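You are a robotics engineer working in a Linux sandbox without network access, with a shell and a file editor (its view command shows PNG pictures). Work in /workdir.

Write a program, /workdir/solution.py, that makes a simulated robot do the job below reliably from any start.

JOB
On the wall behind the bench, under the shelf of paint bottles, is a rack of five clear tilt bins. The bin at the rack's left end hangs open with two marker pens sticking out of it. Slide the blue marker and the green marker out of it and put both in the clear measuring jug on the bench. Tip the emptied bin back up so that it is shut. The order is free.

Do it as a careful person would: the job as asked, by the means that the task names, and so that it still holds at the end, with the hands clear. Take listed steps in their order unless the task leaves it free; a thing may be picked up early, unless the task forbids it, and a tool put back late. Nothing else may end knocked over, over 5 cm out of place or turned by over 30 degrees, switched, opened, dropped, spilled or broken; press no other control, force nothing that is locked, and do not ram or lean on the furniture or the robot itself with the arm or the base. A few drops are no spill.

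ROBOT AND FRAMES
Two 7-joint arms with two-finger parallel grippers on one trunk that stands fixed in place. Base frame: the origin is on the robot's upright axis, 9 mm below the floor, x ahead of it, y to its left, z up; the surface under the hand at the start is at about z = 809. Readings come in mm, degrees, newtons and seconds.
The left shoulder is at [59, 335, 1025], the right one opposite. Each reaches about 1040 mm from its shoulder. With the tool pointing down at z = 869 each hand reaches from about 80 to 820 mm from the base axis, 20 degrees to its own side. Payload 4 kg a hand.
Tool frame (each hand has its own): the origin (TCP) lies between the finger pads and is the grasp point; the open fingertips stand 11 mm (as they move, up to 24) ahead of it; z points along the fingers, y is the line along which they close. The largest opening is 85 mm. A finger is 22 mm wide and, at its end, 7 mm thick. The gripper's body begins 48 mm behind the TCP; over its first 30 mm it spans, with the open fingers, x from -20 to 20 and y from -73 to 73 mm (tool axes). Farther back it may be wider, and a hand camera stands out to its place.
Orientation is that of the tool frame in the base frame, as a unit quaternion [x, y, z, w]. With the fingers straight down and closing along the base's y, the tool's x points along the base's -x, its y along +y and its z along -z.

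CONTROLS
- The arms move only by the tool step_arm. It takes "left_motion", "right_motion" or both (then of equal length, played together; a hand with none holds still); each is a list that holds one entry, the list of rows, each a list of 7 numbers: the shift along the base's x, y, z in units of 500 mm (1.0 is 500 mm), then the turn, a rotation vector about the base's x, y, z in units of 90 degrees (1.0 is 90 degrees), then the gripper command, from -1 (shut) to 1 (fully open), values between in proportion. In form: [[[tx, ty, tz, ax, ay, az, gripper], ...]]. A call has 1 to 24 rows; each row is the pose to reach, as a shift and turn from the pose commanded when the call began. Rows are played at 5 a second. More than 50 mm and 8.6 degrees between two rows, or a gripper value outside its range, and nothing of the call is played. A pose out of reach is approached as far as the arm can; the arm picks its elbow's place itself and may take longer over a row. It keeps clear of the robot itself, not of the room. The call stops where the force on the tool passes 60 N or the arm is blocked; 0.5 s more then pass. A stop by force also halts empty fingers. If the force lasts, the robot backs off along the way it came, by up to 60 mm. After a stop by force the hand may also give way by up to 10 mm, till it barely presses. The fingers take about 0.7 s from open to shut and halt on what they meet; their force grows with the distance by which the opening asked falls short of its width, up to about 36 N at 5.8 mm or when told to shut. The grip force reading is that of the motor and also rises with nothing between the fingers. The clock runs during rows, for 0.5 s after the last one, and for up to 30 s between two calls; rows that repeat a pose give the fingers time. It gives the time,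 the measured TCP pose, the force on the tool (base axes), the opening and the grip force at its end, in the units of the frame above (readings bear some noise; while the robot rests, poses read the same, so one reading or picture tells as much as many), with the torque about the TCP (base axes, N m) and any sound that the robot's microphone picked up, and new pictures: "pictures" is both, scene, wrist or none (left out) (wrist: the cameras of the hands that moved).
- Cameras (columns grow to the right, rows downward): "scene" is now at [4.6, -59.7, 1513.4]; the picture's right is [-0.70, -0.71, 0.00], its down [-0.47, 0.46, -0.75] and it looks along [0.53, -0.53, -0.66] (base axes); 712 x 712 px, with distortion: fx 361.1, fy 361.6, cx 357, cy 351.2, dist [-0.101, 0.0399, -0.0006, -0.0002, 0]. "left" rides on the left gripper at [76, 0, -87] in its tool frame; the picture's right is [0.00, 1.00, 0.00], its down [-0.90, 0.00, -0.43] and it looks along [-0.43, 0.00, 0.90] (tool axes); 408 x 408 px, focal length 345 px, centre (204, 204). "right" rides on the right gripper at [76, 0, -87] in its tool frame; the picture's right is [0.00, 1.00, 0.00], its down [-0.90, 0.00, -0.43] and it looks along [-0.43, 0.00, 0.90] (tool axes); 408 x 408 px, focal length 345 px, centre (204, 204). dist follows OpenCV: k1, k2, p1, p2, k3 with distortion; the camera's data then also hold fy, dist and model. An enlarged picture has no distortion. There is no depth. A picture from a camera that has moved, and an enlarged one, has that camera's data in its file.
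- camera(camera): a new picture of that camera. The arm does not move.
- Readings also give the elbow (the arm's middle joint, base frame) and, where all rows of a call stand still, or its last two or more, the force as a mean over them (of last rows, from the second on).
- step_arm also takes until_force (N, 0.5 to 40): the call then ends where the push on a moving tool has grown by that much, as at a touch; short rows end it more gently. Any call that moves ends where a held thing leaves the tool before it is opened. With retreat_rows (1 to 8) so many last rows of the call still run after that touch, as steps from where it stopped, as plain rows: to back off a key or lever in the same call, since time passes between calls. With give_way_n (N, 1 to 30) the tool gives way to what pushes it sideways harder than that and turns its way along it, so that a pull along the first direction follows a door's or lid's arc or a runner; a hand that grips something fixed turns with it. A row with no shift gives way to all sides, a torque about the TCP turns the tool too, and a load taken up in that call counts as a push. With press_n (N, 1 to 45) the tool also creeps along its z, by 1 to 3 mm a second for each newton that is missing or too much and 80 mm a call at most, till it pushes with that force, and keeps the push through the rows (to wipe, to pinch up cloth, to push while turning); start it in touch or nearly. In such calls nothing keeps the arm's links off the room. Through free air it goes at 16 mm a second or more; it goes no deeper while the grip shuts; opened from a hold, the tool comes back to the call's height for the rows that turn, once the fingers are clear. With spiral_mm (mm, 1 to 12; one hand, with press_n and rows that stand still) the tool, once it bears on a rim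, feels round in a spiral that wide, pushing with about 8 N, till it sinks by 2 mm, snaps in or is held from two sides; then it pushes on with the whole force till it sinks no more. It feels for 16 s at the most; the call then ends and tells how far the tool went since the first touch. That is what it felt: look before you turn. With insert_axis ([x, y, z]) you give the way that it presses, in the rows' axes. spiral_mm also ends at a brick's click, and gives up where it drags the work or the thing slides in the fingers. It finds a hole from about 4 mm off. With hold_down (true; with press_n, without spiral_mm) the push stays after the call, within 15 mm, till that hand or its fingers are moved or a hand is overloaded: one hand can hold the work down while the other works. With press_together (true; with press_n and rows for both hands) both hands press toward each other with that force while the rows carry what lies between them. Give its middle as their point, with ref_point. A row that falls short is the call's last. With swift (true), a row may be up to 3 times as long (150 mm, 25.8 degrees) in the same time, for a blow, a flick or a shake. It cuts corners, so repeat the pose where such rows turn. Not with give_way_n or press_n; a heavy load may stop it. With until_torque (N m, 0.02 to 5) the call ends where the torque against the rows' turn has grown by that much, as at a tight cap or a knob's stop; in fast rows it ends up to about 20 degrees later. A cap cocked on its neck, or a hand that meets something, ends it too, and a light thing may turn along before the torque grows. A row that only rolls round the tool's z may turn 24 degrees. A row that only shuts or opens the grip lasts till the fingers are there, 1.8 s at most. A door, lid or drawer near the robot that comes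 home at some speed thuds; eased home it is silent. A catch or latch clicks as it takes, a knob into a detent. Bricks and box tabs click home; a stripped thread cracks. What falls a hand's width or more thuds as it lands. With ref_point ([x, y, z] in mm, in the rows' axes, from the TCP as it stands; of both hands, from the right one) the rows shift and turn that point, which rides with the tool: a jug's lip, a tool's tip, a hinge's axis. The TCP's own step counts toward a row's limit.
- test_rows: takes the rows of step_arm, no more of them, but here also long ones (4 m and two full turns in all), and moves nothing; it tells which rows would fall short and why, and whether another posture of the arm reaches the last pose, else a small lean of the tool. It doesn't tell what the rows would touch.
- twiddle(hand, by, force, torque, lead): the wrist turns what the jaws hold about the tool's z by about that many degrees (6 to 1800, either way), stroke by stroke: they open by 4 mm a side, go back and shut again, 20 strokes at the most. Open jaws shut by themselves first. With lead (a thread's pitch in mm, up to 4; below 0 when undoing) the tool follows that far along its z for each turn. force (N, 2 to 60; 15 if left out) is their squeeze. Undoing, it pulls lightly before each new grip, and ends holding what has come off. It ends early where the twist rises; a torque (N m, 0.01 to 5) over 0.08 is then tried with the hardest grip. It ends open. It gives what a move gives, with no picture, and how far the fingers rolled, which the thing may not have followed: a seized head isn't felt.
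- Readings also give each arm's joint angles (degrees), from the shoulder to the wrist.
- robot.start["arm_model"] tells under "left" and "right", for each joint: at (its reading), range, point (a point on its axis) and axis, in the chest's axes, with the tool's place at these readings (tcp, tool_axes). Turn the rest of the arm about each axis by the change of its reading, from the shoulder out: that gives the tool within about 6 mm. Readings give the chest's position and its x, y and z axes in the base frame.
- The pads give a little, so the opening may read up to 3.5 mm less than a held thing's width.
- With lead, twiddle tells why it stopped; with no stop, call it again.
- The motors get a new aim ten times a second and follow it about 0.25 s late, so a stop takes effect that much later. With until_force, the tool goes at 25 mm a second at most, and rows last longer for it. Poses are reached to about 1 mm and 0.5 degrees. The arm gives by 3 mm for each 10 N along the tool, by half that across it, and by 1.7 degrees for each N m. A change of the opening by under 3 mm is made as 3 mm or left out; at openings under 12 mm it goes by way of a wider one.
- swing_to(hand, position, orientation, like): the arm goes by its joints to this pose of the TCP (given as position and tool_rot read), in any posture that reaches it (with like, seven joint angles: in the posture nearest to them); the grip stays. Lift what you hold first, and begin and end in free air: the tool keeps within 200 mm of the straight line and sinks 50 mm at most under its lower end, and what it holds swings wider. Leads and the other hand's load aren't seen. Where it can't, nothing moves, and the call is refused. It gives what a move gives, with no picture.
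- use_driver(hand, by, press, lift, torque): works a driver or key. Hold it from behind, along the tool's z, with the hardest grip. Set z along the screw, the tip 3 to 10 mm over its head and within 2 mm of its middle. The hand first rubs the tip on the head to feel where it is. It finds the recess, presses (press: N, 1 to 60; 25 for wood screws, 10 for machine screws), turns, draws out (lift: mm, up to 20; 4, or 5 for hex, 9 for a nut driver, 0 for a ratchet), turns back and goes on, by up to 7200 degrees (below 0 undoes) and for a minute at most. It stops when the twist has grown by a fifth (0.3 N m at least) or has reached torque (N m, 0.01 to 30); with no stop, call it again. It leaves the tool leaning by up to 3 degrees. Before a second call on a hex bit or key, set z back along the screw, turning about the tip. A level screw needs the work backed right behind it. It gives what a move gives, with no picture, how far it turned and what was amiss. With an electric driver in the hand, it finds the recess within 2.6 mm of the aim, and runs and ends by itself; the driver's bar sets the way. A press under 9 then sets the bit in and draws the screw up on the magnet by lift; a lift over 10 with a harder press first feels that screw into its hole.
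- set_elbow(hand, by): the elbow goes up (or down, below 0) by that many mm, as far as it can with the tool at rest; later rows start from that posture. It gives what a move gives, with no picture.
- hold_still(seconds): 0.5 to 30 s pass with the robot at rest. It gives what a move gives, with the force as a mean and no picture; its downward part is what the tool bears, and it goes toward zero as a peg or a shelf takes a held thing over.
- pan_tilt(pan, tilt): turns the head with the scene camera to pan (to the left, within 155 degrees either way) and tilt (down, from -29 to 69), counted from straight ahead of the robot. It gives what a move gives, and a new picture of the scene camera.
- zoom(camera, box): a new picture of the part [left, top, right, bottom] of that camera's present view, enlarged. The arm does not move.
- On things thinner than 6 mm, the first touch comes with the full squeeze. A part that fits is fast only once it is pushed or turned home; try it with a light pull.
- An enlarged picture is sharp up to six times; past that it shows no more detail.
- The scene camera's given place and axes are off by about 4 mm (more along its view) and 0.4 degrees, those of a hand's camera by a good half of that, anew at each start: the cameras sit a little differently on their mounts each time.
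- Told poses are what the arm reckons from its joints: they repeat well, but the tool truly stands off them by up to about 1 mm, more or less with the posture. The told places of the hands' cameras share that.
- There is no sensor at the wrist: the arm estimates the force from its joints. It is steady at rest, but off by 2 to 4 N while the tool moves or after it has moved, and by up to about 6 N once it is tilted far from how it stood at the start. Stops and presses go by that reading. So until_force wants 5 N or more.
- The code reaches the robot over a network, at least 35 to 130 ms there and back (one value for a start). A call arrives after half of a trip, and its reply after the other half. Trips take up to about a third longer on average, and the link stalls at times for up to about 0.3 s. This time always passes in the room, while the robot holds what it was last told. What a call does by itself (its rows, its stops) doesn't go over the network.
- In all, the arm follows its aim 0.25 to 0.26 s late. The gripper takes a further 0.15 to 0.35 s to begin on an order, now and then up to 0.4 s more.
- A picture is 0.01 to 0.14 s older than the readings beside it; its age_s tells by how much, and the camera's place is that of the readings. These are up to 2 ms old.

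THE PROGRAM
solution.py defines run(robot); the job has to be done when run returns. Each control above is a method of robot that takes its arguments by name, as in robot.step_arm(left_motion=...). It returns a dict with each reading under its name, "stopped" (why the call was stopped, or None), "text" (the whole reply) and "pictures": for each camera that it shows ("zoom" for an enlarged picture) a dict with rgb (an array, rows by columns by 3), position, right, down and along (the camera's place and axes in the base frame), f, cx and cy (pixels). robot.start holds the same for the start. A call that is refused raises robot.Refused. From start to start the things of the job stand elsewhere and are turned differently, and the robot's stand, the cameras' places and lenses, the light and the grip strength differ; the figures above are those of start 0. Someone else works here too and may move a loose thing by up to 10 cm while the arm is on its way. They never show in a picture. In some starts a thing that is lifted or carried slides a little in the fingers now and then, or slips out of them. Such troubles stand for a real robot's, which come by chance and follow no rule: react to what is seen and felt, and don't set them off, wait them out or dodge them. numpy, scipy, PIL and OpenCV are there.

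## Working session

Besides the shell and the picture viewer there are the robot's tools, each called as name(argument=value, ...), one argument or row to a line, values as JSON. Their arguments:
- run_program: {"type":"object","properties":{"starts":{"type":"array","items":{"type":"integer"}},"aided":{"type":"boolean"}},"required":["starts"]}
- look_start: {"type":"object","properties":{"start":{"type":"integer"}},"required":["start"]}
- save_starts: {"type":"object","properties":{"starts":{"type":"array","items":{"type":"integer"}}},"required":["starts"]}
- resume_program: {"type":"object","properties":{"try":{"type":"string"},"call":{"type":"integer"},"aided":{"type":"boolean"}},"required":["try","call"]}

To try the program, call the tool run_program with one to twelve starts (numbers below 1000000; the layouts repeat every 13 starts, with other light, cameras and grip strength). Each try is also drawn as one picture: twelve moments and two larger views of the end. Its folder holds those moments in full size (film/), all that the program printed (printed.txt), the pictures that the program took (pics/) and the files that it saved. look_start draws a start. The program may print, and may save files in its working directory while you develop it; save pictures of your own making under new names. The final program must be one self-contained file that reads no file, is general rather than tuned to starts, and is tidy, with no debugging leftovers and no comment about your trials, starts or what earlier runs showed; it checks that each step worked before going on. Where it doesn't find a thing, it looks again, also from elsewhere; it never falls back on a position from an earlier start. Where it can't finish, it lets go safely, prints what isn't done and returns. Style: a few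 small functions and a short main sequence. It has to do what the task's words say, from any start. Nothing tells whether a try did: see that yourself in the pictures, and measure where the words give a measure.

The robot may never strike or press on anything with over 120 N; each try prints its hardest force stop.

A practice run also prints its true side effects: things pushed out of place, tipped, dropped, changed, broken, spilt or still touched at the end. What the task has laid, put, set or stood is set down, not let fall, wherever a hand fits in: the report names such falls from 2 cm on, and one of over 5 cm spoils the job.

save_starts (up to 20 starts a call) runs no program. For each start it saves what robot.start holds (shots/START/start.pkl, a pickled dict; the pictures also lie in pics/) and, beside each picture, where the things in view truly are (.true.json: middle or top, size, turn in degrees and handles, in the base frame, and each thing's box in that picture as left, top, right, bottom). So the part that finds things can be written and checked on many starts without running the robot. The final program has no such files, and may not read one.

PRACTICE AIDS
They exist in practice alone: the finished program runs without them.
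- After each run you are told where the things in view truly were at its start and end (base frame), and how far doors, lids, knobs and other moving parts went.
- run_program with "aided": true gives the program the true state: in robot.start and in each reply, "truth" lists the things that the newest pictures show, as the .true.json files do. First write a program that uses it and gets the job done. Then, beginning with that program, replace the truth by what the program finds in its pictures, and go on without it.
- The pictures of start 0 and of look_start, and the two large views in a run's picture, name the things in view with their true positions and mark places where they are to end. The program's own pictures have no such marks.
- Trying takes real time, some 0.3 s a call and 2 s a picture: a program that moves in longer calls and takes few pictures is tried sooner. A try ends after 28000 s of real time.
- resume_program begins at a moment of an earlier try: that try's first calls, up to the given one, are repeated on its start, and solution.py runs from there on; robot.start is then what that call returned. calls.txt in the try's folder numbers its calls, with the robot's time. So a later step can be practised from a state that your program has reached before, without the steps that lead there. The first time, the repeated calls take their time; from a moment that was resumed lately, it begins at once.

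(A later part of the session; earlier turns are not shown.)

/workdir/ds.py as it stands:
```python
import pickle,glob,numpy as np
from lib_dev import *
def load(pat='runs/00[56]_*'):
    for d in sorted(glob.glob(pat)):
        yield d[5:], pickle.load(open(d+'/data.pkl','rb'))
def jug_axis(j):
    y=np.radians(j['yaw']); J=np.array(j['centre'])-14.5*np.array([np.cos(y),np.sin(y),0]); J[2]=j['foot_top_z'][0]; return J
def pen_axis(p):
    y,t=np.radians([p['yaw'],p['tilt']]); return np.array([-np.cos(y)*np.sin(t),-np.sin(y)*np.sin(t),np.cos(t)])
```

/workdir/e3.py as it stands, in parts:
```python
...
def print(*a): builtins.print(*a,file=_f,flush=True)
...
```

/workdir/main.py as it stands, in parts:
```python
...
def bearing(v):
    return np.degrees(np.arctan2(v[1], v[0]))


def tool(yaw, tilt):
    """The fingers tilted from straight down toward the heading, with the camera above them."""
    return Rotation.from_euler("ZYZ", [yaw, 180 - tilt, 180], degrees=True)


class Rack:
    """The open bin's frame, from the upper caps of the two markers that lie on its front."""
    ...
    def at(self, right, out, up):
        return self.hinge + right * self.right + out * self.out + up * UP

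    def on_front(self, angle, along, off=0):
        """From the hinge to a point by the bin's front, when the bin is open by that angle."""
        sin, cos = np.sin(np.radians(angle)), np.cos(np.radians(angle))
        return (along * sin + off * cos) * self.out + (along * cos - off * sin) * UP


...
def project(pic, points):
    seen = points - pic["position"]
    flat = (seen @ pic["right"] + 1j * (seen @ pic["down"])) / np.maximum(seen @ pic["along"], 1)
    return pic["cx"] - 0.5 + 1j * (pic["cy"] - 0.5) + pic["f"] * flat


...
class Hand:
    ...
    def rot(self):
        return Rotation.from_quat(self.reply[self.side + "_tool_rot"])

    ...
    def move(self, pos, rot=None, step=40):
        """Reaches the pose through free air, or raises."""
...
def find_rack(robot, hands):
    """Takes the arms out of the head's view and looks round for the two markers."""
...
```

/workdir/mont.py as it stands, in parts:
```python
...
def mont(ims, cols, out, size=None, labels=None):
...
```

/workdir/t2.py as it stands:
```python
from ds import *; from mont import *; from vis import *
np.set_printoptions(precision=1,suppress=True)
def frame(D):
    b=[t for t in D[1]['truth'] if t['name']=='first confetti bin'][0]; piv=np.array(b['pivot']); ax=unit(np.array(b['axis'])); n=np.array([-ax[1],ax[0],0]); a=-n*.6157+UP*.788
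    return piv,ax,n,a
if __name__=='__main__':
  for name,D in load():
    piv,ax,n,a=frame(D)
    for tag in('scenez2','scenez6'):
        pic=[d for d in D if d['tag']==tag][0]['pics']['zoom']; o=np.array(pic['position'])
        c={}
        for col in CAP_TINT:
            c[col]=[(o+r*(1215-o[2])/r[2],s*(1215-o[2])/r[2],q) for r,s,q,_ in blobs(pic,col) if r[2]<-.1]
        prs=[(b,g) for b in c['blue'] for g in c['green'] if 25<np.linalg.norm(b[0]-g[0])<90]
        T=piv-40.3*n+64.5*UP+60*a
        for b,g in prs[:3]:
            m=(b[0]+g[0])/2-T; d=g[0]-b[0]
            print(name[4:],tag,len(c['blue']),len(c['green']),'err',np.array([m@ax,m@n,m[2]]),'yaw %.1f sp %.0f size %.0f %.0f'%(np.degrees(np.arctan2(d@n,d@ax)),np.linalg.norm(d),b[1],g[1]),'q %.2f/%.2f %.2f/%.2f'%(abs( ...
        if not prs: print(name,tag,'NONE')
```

View /workdir/tmp/m.png

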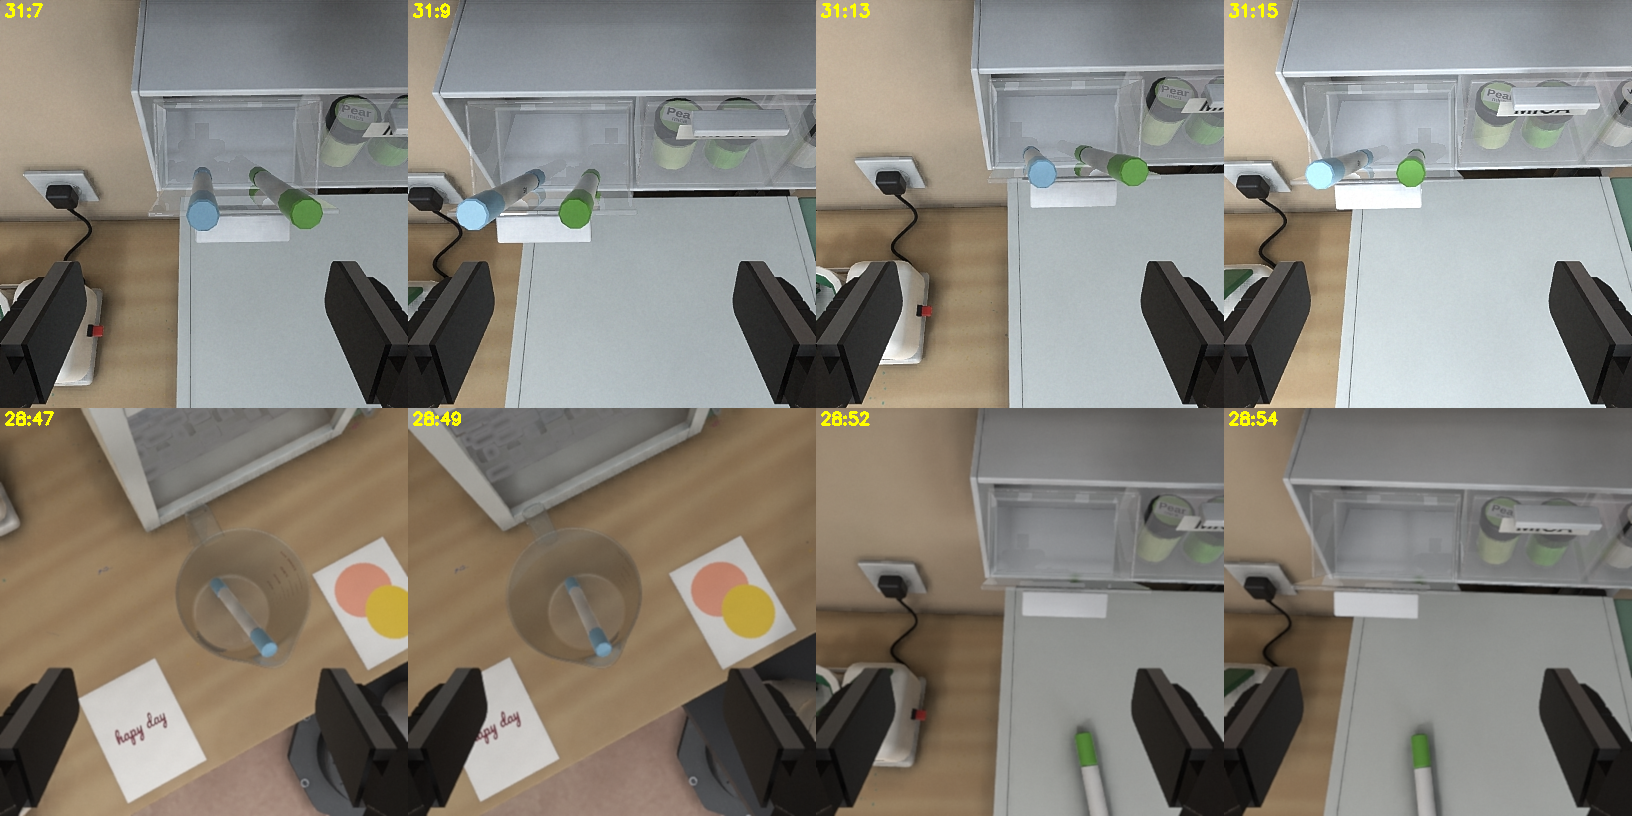

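save_starts(
  starts=[200,201,202,203,204,205,206,207,208,209,210,211,212,213,214,215,216,217,218,219],
)

```text
shots/200: start.pkl, pics/000_scene.true.json, pics/000_right.true.json, pics/000_left.true.json
shots/201: start.pkl, pics/000_scene.true.json, pics/000_right.true.json, pics/000_left.true.json
shots/202: start.pkl, pics/000_scene.true.json, pics/000_right.true.json, pics/000_left.true.json
shots/203: start.pkl, pics/000_scene.true.json, pics/000_right.true.json, pics/000_left.true.json
shots/204: start.pkl, pics/000_scene.true.json, pics/000_right.true.json, pics/000_left.true.json
shots/205: start.pkl, pics/000_scene.true.json, pics/000_right.true.json, pics/000_left.true.json
shots/206: start.pkl, pics/000_scene.true.json, pics/000_right.true.json, pics/000_left.true.json
shots/207: start.pkl, pics/000_scene.true.json, pics/000_right.true.json, pics/000_left.true.json
shots/208: start.pkl, pics/000_scene.true.json, pics/000_right.true.json, pics/000_left.true.json
shots/209: start.pkl, pics/000_scene.true.json, pics/000_right.true.json, pics/000_left.true.json
shots/210: start.pkl, pics/000_scene.true.json, pics/000_right.true.json, pics/000_left.true.json
shots/211: start.pkl, pics/000_scene.true.json, pics/000_right.true.json, pics/000_left.true.json
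shots/212: start.pkl, pics/000_scene.true.json, pics/000_right.true.json, pics/000_left.true.json
shots/213: start.pkl, pics/000_scene.true.json, pics/000_right.true.json, pics/000_left.true.json
shots/214: start.pkl, pics/000_scene.true.json, pics/000_right.true.json, pics/000_left.true.json
shots/215: start.pkl, pics/000_scene.true.json, pics/000_right.true.json, pics/000_left.true.json
shots/216: start.pkl, pics/000_scene.true.json, pics/000_right.true.json, pics/000_left.true.json
shots/217: start.pkl, pics/000_scene.true.json, pics/000_right.true.json, pics/000_left.true.json
shots/218: start.pkl, pics/000_scene.true.json, pics/000_right.true.json, pics/000_left.true.json
shots/219: start.pkl, pics/000_scene.true.json, pics/000_right.true.json, pics/000_left.true.json
```

save_starts(
  starts=[220,221,222,223,224,225,226,227,228,229,230,231,232,233,234,235,236,237,238,239],
)

```text
shots/220: start.pkl, pics/000_scene.true.json, pics/000_right.true.json, pics/000_left.true.json
shots/221: start.pkl, pics/000_scene.true.json, pics/000_right.true.json, pics/000_left.true.json
shots/222: start.pkl, pics/000_scene.true.json, pics/000_right.true.json, pics/000_left.true.json
shots/223: start.pkl, pics/000_scene.true.json, pics/000_right.true.json, pics/000_left.true.json
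shots/224: start.pkl, pics/000_scene.true.json, pics/000_right.true.json, pics/000_left.true.json
shots/225: start.pkl, pics/000_scene.true.json, pics/000_right.true.json, pics/000_left.true.json
shots/226: start.pkl, pics/000_scene.true.json, pics/000_right.true.json, pics/000_left.true.json
shots/227: start.pkl, pics/000_scene.true.json, pics/000_right.true.json, pics/000_left.true.json
shots/228: start.pkl, pics/000_scene.true.json, pics/000_right.true.json, pics/000_left.true.json
shots/229: start.pkl, pics/000_scene.true.json, pics/000_right.true.json, pics/000_left.true.json
shots/230: start.pkl, pics/000_scene.true.json, pics/000_right.true.json, pics/000_left.true.json
shots/231: start.pkl, pics/000_scene.true.json, pics/000_right.true.json, pics/000_left.true.json
shots/232: start.pkl, pics/000_scene.true.json, pics/000_right.true.json, pics/000_left.true.json
shots/233: start.pkl, pics/000_scene.true.json, pics/000_right.true.json, pics/000_left.true.json
shots/234: start.pkl, pics/000_scene.true.json, pics/000_right.true.json, pics/000_left.true.json
shots/235: start.pkl, pics/000_scene.true.json, pics/000_right.true.json, pics/000_left.true.json
shots/236: start.pkl, pics/000_scene.true.json, pics/000_right.true.json, pics/000_left.true.json
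shots/237: start.pkl, pics/000_scene.true.json, pics/000_right.true.json, pics/000_left.true.json
shots/238: start.pkl, pics/000_scene.true.json, pics/000_right.true.json, pics/000_left.true.json
shots/239: start.pkl, pics/000_scene.true.json, pics/000_right.true.json, pics/000_left.true.json
```

save_starts(
  starts=[240,241,242,243,244,245,246,247,248,249,250,251,252,253,254,255,256,257,258,26],
)

```text
shots/240: start.pkl, pics/000_scene.true.json, pics/000_right.true.json, pics/000_left.true.json
shots/241: start.pkl, pics/000_scene.true.json, pics/000_right.true.json, pics/000_left.true.json
shots/242: start.pkl, pics/000_scene.true.json, pics/000_right.true.json, pics/000_left.true.json
shots/243: start.pkl, pics/000_scene.true.json, pics/000_right.true.json, pics/000_left.true.json
shots/244: start.pkl, pics/000_scene.true.json, pics/000_right.true.json, pics/000_left.true.json
shots/245: start.pkl, pics/000_scene.true.json, pics/000_right.true.json, pics/000_left.true.json
shots/246: start.pkl, pics/000_scene.true.json, pics/000_right.true.json, pics/000_left.true.json
shots/247: start.pkl, pics/000_scene.true.json, pics/000_right.true.json, pics/000_left.true.json
shots/248: start.pkl, pics/000_scene.true.json, pics/000_right.true.json, pics/000_left.true.json
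shots/249: start.pkl, pics/000_scene.true.json, pics/000_right.true.json, pics/000_left.true.json
shots/250: start.pkl, pics/000_scene.true.json, pics/000_right.true.json, pics/000_left.true.json
shots/251: start.pkl, pics/000_scene.true.json, pics/000_right.true.json, pics/000_left.true.json
shots/252: start.pkl, pics/000_scene.true.json, pics/000_right.true.json, pics/000_left.true.json
shots/253: start.pkl, pics/000_scene.true.json, pics/000_right.true.json, pics/000_left.true.json
shots/254: start.pkl, pics/000_scene.true.json, pics/000_right.true.json, pics/000_left.true.json
shots/255: start.pkl, pics/000_scene.true.json, pics/000_right.true.json, pics/000_left.true.json
shots/256: start.pkl, pics/000_scene.true.json, pics/000_right.true.json, pics/000_left.true.json
shots/257: start.pkl, pics/000_scene.true.json, pics/000_right.true.json, pics/000_left.true.json
shots/258: start.pkl, pics/000_scene.true.json, pics/000_right.true.json, pics/000_left.true.json
shots/26: start.pkl, pics/000_scene.true.json, pics/000_right.true.json, pics/000_left.true.json
```

```bash
cd /workdir && cat > t10.py <<'E'
import json,glob,pickle,numpy as np,os
np.set_printoptions(precision=0,suppress=True)
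UP=np.array([0,0,1.]); G={}
for s in sorted(map(int,os.listdir('shots'))):
    st=pickle.load(open(f'shots/{s}/start.pkl','rb'))
    T=[]
    for f in glob.glob(f'shots/{s}/pics/*.true.json'):
        t=json.load(open(f)); T+=t['things'] if isinstance(t,dict) else t
    b=[t for t in T if t['name']=='first confetti bin']; j=[t for t in T if t['name']=='measuring jug']
    pan=st['head pan, tilt'][0]
    if b:
        piv=np.array(b[0]['pivot']); ax=np.array(b[0]['axis']); n=np.array([-ax[1],ax[0],0]); w=piv-428*n+367*UP
        sh=min(([59,k*335,1025] for k in(1,-1)),key=lambda x:np.linalg.norm(w-x))
        key=f"yaw {np.degrees(np.arctan2(n[1],n[0])):4.0f} brg {np.degrees(np.arctan2(piv[1],piv[0])):4.0f} {'L' if sh[1]>0 else 'R'} sh u,v {(sh-piv)@ax:5.0f} {(piv-sh)@n:4.0f}"
        G.setdefault(key,[np.linalg.norm(w-sh),[],''])[1].append(s)
        if j: G[key][2]=f"jug {(j[0]['centre']-piv)@ax:.0f} {(piv-j[0]['centre'])@n:.0f}"
    else: print(s,'no bin',pan,end='; ')
print()
for k,v in sorted(G.items(),key=lambda x:-x[1][0]): print(k,'pulled %.0f'%v[0],v[2],v[1])
E
python3 t10.py
```

```text
2 no bin -71.6; 210 no bin -72.1; 223 no bin -68.5; 229 no bin 42.1; 
yaw  -50 brg  -32 R sh u,v   497  674 pulled 713 jug -44 379 [26]
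yaw   -3 brg    4 L sh u,v  -218  875 pulled 668 jug -28 396 [110, 227, 253]
yaw    3 brg    2 L sh u,v  -351  761 pulled 662 jug 10 430 [211]
yaw  -39 brg  -30 R sh u,v   387  718 pulled 658 jug -167 324 [7, 111, 228]
yaw    1 brg   -7 R sh u,v   208  865 pulled 656 jug 28 361 [205]
yaw    2 brg   -4 R sh u,v   245  849 pulled 655 jug -19 364 [115, 219]
yaw    3 brg   10 L sh u,v  -215  862 pulled 653 jug -8 396 [4]
yaw   -3 brg    1 L sh u,v  -269  825 pulled 649 jug -28 396 [201]
yaw    2 brg    2 L sh u,v  -325  729 pulled 635 jug -19 364 [232]
yaw   -4 brg   -7 R sh u,v   280  789 pulled 635 jug -2 383 [106, 236]
yaw    3 brg  -32 R sh u,v  -245  799 pulled 622 jug -8 396 [108, 225, 238, 251]
yaw   -7 brg  -26 R sh u,v   -10  852 pulled 616 jug -173 347 [100, 204, 217]
yaw   -5 brg    9 L sh u,v  -114  843 pulled 612 jug -45 379 [104, 117, 208, 221, 234, 247]
yaw   -7 brg   10 L sh u,v   -76  830 pulled 610 jug -173 347 [256]
yaw   -7 brg    1 L sh u,v  -226  781 pulled 610 jug -173 347 [9, 230, 243]
yaw   -3 brg  -12 R sh u,v   202  785 pulled 609 jug -28 396 [6]
yaw   -3 brg    5 L sh u,v  -218  775 pulled 608 jug -28 396 [240]
yaw    1 brg   -8 R sh u,v   208  765 pulled 598 jug 27 361 [10, 114, 257]
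yaw    2 brg   22 L sh u,v    -6  814 pulled 593 jug 12 428 [8, 242]
yaw   -7 brg  -43 R sh u,v  -265  703 pulled 590 jug -180 344 [12, 103, 116, 207, 220, 233, 246]
yaw    3 brg  -11 R sh u,v   119  800 pulled 590 jug 10 429 [107, 224]
yaw   -7 brg    8 L sh u,v  -125  780 pulled 584 jug -172 347 [113]
yaw   -5 brg  -38 R sh u,v  -196  733 pulled 579 jug -44 380 [0]
yaw  -49 brg  -41 R sh u,v   300  621 pulled 570 jug -27 395 [214]
yaw    2 brg   19 L sh u,v   -75  779 pulled 569 jug -19 364 [258]
yaw    3 brg  -26 R sh u,v   -96  748 pulled 563 jug -8 396 [212]
yaw    2 brg   16 L sh u,v  -125  729 pulled 555 jug -19 364 [11]
yaw    2 brg   23 L sh u,v   -17  747 pulled 552 jug 13 476 [200]
yaw    6 brg   18 L sh u,v  -161  691 pulled 546 jug -168 327 [202, 215, 241, 254]
yaw  -45 brg  -49 R sh u,v   122  692 pulled 538 jug 28 360 [218, 231, 244]
yaw    6 brg   18 L sh u,v  -154  673 pulled 531 jug 15 405 [105, 118, 209, 222, 248]
yaw  -41 brg  -51 R sh u,v    39  720 pulled 530 jug 9 427 [3, 237, 250]
yaw  -43 brg  -46 R sh u,v   163  678 pulled 529 jug -20 365 [102, 245]
yaw    1 brg   23 L sh u,v   -11  711 pulled 529 jug 28 361 [101]
yaw  -43 brg  -51 R sh u,v    75  695 pulled 528 jug 16 475 [5, 109, 213, 226, 239, 252]
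yaw  -39 brg  -44 R sh u,v   143  663 pulled 526 jug 14 408 [1, 235]
yaw    2 brg   21 L sh u,v   -75  679 pulled 523 jug -19 364 [206]
yaw  -94 brg  -80 R sh u,v   168  642 pulled 521 jug -2 384 [119, 249]
yaw   47 brg   54 L sh u,v   -63  696 pulled 520 jug 10 426 [112, 203, 216, 255]
```

```bash
cd /workdir && cat > t11.py <<'E'
import sys,pickle,glob; from mont import *; from main import *
ims=[];lab=[]
for r in sorted(glob.glob(sys.argv[1])):
    D=pickle.load(open(r+'/data.pkl','rb')); out=[]
    for i,d in enumerate(D):
        if d['call']=='camera' and D[i-1].get('args',{}).get('until_force')==6:
            p=list(d['reply']['pictures'].values())[0]; ims.append(p['rgb'][205:365,160:250,::-1].copy()); lab.append(r[14:])
mont(ims,12,'tmp/m.png',135,lab)
E
python3 t11.py 'runs/00[89]*'; python3 - <<'E'
import pickle,glob,numpy as np,cv2,sys
sys.path.insert(0,'/workdir')
from main import *; from mont import *
import re
ims=[]
for r in sorted(glob.glob('/workdir/runs/009_start2[2-5]')):
    D=pickle.load(open(r+'/data.pkl','rb')); d=[d for d in D if d['call']=='camera'][-1]
    ims.append(list(d['reply']['pictures'].values())[0]['rgb'][:260,:,::-1].copy())
mont(ims,4,'/workdir/tmp/m_a.png')
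E
```

```text
(no output)
```

View /workdir/tmp/m.png

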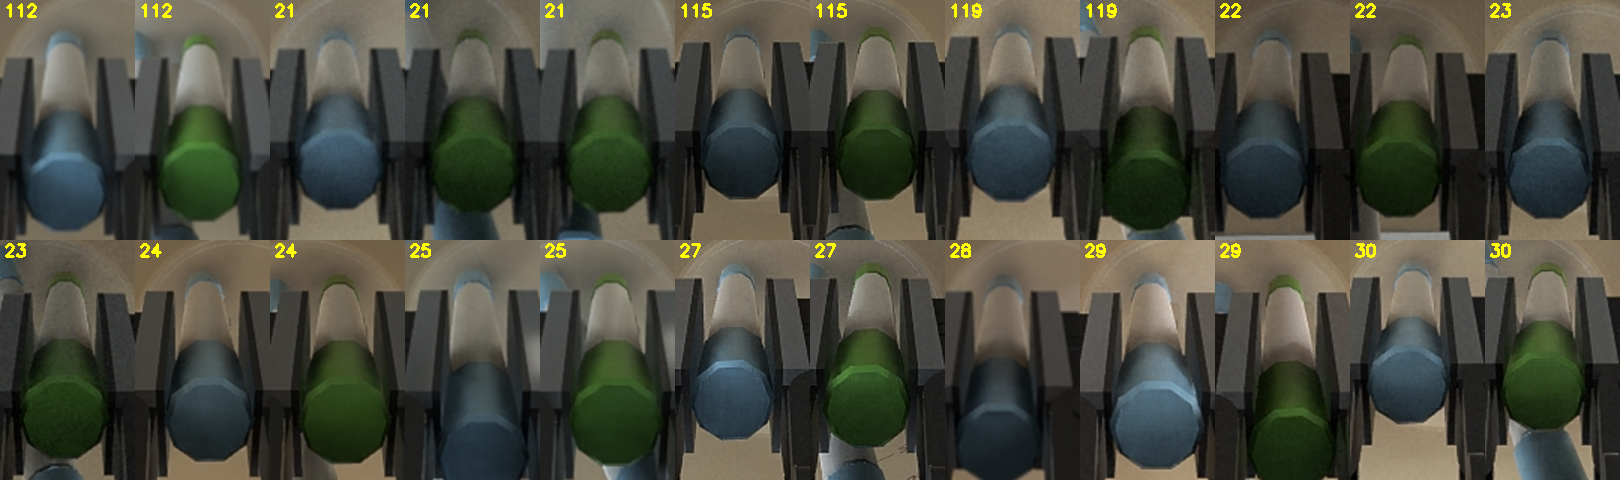

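```bash
cd /workdir && cat > t12.py <<'E'
import pickle; from main import *
from t2 import frame
np.set_printoptions(precision=0,suppress=True,linewidth=200)
def prof(pic,rack):
    light=np.log(cv2.blur(pic['rgb'].mean(axis=2),(3,3))+8)
    angles=np.arange(-6,43,2)
    def b(us):
        uv=project(pic,np.array([[rack.at(u,0,0)+rack.on_front(a,101,20) for u in us] for a in angles]))
        return ndimage.map_coordinates(light,[uv.imag,uv.real],order=1).mean(axis=1)
    return angles,b(range(-24,25,4))-b((-44,-40,40,44))
for name,D in pickle.load(open('tmp/cal.pkl','rb')):
    piv,ax,n,a=frame(D); c=piv-40.3*n+64.5*UP+67*a; rack=Rack(c-25*ax,c+25*ax)
    for d in D:
        if d['tag'] in('shut',) or d['tag']=='open' and name[-1] in '01':
            A,p=prof(d['pics'][d['side']],rack)
            print(name[9:],[t['now'] for t in d['truth'] if t['name']=='first confetti bin'],A[np.argmax(p>p.max()/2)],(100*p).astype(int))
E
python3 t12.py
```

```text
0 [38.0] 30 [  7  12  12  11   8   0  -2  -1  -4  -8 -11 -15 -10  -4   2   3   2   3  32  31  34  37  12   6   5]
0 [-0.0] -2 [  7  10  25  28  11 -19 -19 -12  14  -9 -10 -11  -6  -7  -4  -1   0   0   4   9  12  12   7   8   4]
2 [28.1] 20 [11  9  7  5  3 -1 -4 -4 -2 -1 -4 -5 -3 40 39 39 37 38  3  2  3  3  2  9  6]
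5 [25.8] 18 [12 12 12  9  7  5  1 -5 -2  0  1  1 42 41 40 38 34  5 10  9 10  2  2  8  8]
7 [13.4] 6 [  6   7   7   2   0   1  24  24  23  25  24 -16   0  -3  -5  -6   0   6   5   2   4   6   5  12   8]
1 [38.0] 30 [10 10 10  9  7  1  0  1  0 -3 -5 -6 -6  0  7  8  6 10 37 37 39 40 12  8  6]
1 [-0.0] -2 [ 11  13  34  30  10 -15  -5   4  19  -5  -7  -8  -6  -7  -4  -2   0   3   6   5   3   2  -3   8   7]
10 [38.0] 30 [13 13 15 13  9  6  0  6  3  1  0 -5 -1  3 12 15 13 13 35 35 40 45 15  9  5]
10 [-0.0] -2 [ 11  14  28  34  18 -23 -12  -1  19  -4  -6  -8  -5  -3  -2   1   4   4   8  12  10   4   7   8   6]
11 [38.0] 28 [15 16 15 14  9  4  5  2  0 -3 -7 -8 -3  4  6  5  3 28 34 34 41 33 22  9  2]
11 [-0.0] -2 [  2   2  19  29  13 -29 -18   0  16  -1  -3  -5  -5  -6  -2   2   2   2   5   8  13  11   8   8   6]
12 [-0.0] -2 [  8  11  31  28   2 -39 -11   2  11  -4  -6  -8  -3  -4  -2   3   3   5   7  11  15  10   1   6   6]
13 [-0.0] -2 [12  9 17 33 25 -7 -7 -3 22  0 -3 -7 -5 -2  0  2  5  3  4  9 12 11  7 11 11]
15 [-0.0] -2 [  3   8  27  25   5 -36 -10  -1  17  -5  -6  -5  -3  -4  -3   0   3   9  12  12  10   4   0  12   9]
17 [-0.0] -2 [  6  11  32  28   0 -18  -9  13   1  -7  -8  -6  -5  -7  -4   0   5   8  10  11  12   3   4  11   7]
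20 [38.0] 30 [10  9 10 10  6  1  4  3  0 -1 -7 -7 -3  6  9 10  5 12 32 33 37 34 20  7  3]
20 [-0.0] -2 [ 13  17  35  33   6 -20  -2  18  10  -6  -9  -9  -5  -6  -3   1   4   9  13  10   8   0   0   9   5]
3 [-0.0] -2 [ 11  14  36  33   8 -38 -17   0  15 -10 -12 -15 -11  -6  -2   1   4   5   7  13  18  15   2   9   7]
6 [-0.0] -2 [  9  11  33  32   4 -51 -15   6  11  -5  -6  -9  -7  -7  -5   0   0   3   6   7   4   0   0  12  14]
8 [-0.0] -2 [  8  10  20  33  22 -16 -13 -13  24  -5  -6  -8  -6  -9  -7  -4   0   4   9  13  13  12   6  11  11]
9 [-0.0] -2 [ 13  12  19  31  22 -16 -17 -14  19  -5  -4  -5  -6  -5  -6  -3   2   5  11  16  14  13   8  12  12]
```

```bash
cd /workdir && cat > e4.py <<'E'
def run(robot):
    h=Hand(robot,'right')
    def test(*poses):
        rows=[[*((p-h.pos)/500),*((r*h.rot.inv()).as_rotvec(degrees=True)/90),1] for p,r in poses]
        r=robot.test_rows(right_motion=[np.array(rows).tolist()]); print({k:v for k,v in r.items() if k!='pictures'})
    hands=[Hand(robot,'left'),h]
    rack=find_rack(robot,hands)
    h.move(rack.at(0,350,150),tool(rack.yaw,32))
    p=h.pos
    test((p,tool(rack.yaw+10,32)))
    test((p,tool(rack.yaw+100,10)),(p,tool(rack.yaw+175,0)))
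    test((p,tool(rack.yaw-100,10)),(p,tool(rack.yaw-175,0)))
    test((p,tool(rack.yaw-175,-25)),(p-100*UP,tool(rack.yaw-175,-25)))
    test((p-900*rack.out,h.rot))
    robot.pan_tilt(pan=bearing(p),tilt=25)
    h.move(p,tool(bearing(p)+80,10))
    r=robot.zoom(camera='scene',box=[206,156,506,456])
    pic=r['pictures']['zoom']; im=pic['rgb'][...,::-1].copy()
    for *c,rad in [[0, 22, 0, 12], [0,-22,0,12], [0, 45, -50, 22], [0, -45, -50, 22], [0, 0, -100, 40], [76, 0, -100, 32], [0, 0, -190, 55], [0, 0, -300, 80]]:
        P=h.pos+h.rot.apply(c); u=project(pic,P); cv2.circle(im,(int(u.real),int(u.imag)),int(rad*pic['f']/((P-pic['position'])@pic['along'])),(0,0,255),1)
    cv2.imwrite('balls.png',im)
E
cat main.py e4.py > solution.py
```

```text
(no output)
```

run_program(
  starts=[6],
  aided=true,
)

```text
start 6: the program ran to its end; ended at 29 s after 13 calls; force stops 0; side effects: none; picture: runs/013_start6/film.png
truly, at the start (base frame, mm): marker pen middle [814.0, -154.0, 1174.0], turned -4.0 degrees; measuring jug middle [460.0, -129.0, 878.0], turned 85.0 degrees; marker pen middle [811.0, -204.0, 1174.0], turned -4.0 degrees; first confetti bin middle [848.0, -181.0, 1154.0], turned to 38.0 degrees (shut 0.0, open 38.0); drying cabinet door middle [599.0, -269.0, 926.0], turned to 0.0 degrees (shut 0.0, open 115.0); wrapped mug blank middle [401.0, 187.0, 854.0], turned -94.0 degrees; wet watercolor card middle [369.0, -322.0, 806.0], turned -93.0 degrees; misprinted card middle [409.0, 317.0, 806.0], turned -94.0 degrees; drying cabinet start key middle [593.0, -453.0, 906.0], slid to -0.0 (shut 0.0, open 4.0); coaster blank middle [420.0, 497.0, 808.0], turned -6.0 degrees; heat press heat dial middle [700.0, 399.0, 904.0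], turned to 0.0 degrees (shut 0.0, open 180.0); drying cabinet middle [736.0, -312.0, 926.0], turned -94.0 degrees; filled resin mold middle [351.0, -611.0, 812.0], turned -4.0 degrees
truly, at the end (base frame, mm): marker pen middle [814.0, -154.0, 1174.0], turned -4.0 degrees; measuring jug middle [460.0, -129.0, 878.0], turned 85.0 degrees; marker pen middle [811.0, -204.0, 1174.0], turned -4.0 degrees; first confetti bin middle [848.0, -181.0, 1154.0], turned to 38.0 degrees (shut 0.0, open 38.0); drying cabinet door middle [599.0, -269.0, 926.0], turned to 0.0 degrees (shut 0.0, open 115.0); glitter jar middle [874.0, -180.0, 1391.0], turned -108.0 degrees; glitter jar middle [868.0, -243.0, 1391.0], turned -114.0 degrees; first mica bin middle [868.0, -308.0, 1147.0], turned to -0.0 degrees (shut 0.0, open 38.0); acrylic paint bottle middle [881.0, -74.0, 1416.0], turned -93.0 degrees; mica jar middle [876.0, -333.0, 1138.0], turned -96.0 degrees; mug press clamp lever middle [773.0, 49.0, 981.0], turned to 0.0 degrees (shut 0.0, open 50.0); acrylic paint bottle middle [882.0, -30.0, 1416.0], turned -82.0 degrees
truly, parts that move: first confetti bin turns from 0 (shut) to 38 (open) degrees: 38 at the start, 38 to 38 on the way, 38 at the end; drying cabinet door turns from 0 (shut) to 115 (open) degrees: 0 at the start, 0 to 0 on the way, 0 at the end; drying cabinet start key slides from 0 (shut) to 4 (open) mm: -0 at the start, -0 to -0 on the way, -0 at the end; heat press heat dial turns from 0 (shut) to 180 (open) degrees: 0 at the start, 0 to 0 on the way, 0 at the end; first mica bin turns from 0 (shut) to 38 (open) degrees: -0 at the start, -0 to -0 on the way, -0 at the end; mug press clamp lever turns from 0 (shut) to 50 (open) degrees: 0 at the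 start, 0 to 0 on the way, 0 at the end
: [814.0, -154.0, 1174.0], 'size': [15.0, 18.0, 150.0], 'yaw': -4.0, 'tilt': 38, 'foot_top_z': [1110.0, 1238.0]}, {'name': 'measuring jug', 'centre': [460.0, -129.0, 878.0], 'size': [173.0, 120.0, 145.0], 'yaw': 85.0, 'tilt': 0, 'foot_top_z': [806.0, 951.0], 'handles': [[466.0, -49.0, 885.0]]}, {'name': 'marker pen', 'centre': [811.0, -204.0, 1174.0], 'size': [15.0, 18.0, 150.0], 'yaw': -4.0, 'tilt': 38, 'foot_top_z': [1111.0, 1238.0]}, {'name': 'first confetti bin', 'centre': [848.0, -181.0, 1154.0], 'handles': [[779.0, -177.0, 1180.0]], 'moves': 'turns', 'axis': [-0.06, -1.0, 0.0], 'pivot': [853.0, -181.0, 1110.0], 'now': 38.0, 'shut_open': [0.0, 38.0]}, {'name': 'drying cabinet door', 'centre': [599.0, -269.0, 926.0], 'handles': [[558.0, -401.0, 926.0]], 'moves': 'turns', 'axis': [0.0, 0.0, -1.0], 'pivot': [607.0, -116.0, 906.0], 'now': 0.0, 'shut_open': [0.0, 115.0]}, {'name': 'glitter jar', 'centre': [874.0, -180.0, 1391.0], 'size': [44.0, 42.0, 50.0], 'yaw': -108.0, 'tilt': 0, 'foot_top_z': [1366.0, 1416.0]}, {'name': 'glitter jar', 'centre': [868.0, -243.0, 1391.0], 'size': [44.0, 42.0, 50.0], 'yaw': -114.0, 'tilt': 0, 'foot_top_z': [1366.0, 1416.0]}, {'name': 'first mica bin', 'centre': [868.0, -308.0, 1147.0], 'handles': [[830.0, -305.0, 1211.0]], 'moves': 'turns', 'axis': [-0.06, -1.0, 0.0], 'pivot': [845.0, -306.0, 1110.0], 'now': -0.0, 'shut_open': [0.0, 38.0]}, {'name': 'mica jar', 'centre': [879.0, -283.0, 1138.0], 'size': [42.0, 40.0, 55.0], 'yaw': -110.0, 'tilt': 0, 'foot_top_z': [1111.0, 1166.0]}, {'name': 'glitter jar', 'centre': [867.0, -306.0, 1391.0], 'size': [44.0, 42.0, 50.0], 'yaw': -105.0, 'tilt': 0, 'foot_top_z': [1366.0, 1416.0]}, {'name': 'acrylic paint bottle', 'centre': [881.0, -74.0, 1416.0], 'size':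 [34.0, 32.0, 100.0], 'yaw': -93.0, 'tilt': 0, 'foot_top_z': [1366.0, 1466.0]}, {'name': 'mica jar', 'centre': [876.0, -333.0, 1138.0], 'size': [42.0, 40.0, 55.0], 'yaw': -96.0, 'tilt': 0, 'foot_top_z': [1111.0, 1166.0]}, {'name': 'mug press clamp lever', 'centre': [773.0, 49.0, 981.0], 'handles': [[736.0, 51.0, 1025.0]], 'moves': 'turns', 'axis': [-0.06, -1.0, 0.0], 'pivot': [813.0, 47.0, 933.0], 'now': 0.0, 'shut_open': [0.0, 50.0]}, {'name': 'acrylic paint bottle', 'centre': [882.0, -30.0, 1416.0], 'size': [34.0, 32.0, 100.0], 'yaw': -82.0, 'tilt': 0, 'foot_top_z': [1366.0, 1466.0]}, {'name': 'glitter jar', 'centre': [862.0, -367.0, 1391.0], 'size': [44.0, 42.0, 50.0], 'yaw': -98.0, 'tilt': 0, 'foot_top_z': [1366.0, 1416.0]}]}
```

```bash
cd /workdir && sed "s/'truth.*//" runs/013_start6/printed.txt | cut -c1-900
```

```text
{'stopped': None, 'text': 'every row is in reach', 'every row is in reach': '', 
{'stopped': None, 'text': 'right hand would fall short: row 2 (row 2: joint 6 at its end (1 is at the shoulder); short by 1.0 mm and 46.0 degrees; no clear posture reaches the last pose from here; it does with the tool turned by [15.0, -2.0, 0.0] degrees about the base axes)', 'right hand would fall short': 'row 2 (row 2: joint 6 at its end (1 is at the shoulder); short by 1.0 mm and 46.0 degrees; no clear posture reaches the last pose from here; it does with the tool turned by [15.0, -2.0, 0.0] degrees about the base axes)', 
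{'stopped': None, 'text': 'right hand would fall short: row 1, 2 (row 1: joint 6 at its end (1 is at the shoulder); short by 1.0 mm and 25.0 degrees; no clear posture reaches the last pose from here; it does with the tool turned by [11.0, -10.0, 0.0] degrees about the base axes)', 'right hand would fall short': 'row 1, 2 (row 1: joint 6 at its end (1 is at the shoulder); short by 1.0 mm and 25.0 degrees; no clear posture reaches the last pose from here; it does with the tool turned by [11.0, -10.0, 0.0] degrees about the base axes)', 
{'stopped': None, 'text': 'every row is in reach', 'every row is in reach': '', 
{'stopped': None, 'text': 'right hand would fall short: row 1 (row 1: joint 4 at its end (1 is at the shoulder); short by 646.0 mm and 0.0 degrees; no clear posture reaches the last pose from here)', 'right hand would fall short': 'row 1 (row 1: joint 4 at its end (1 is at the shoulder); short by 646.0 mm and 0.0 degrees; no clear posture reaches the last pose from here)', 
```

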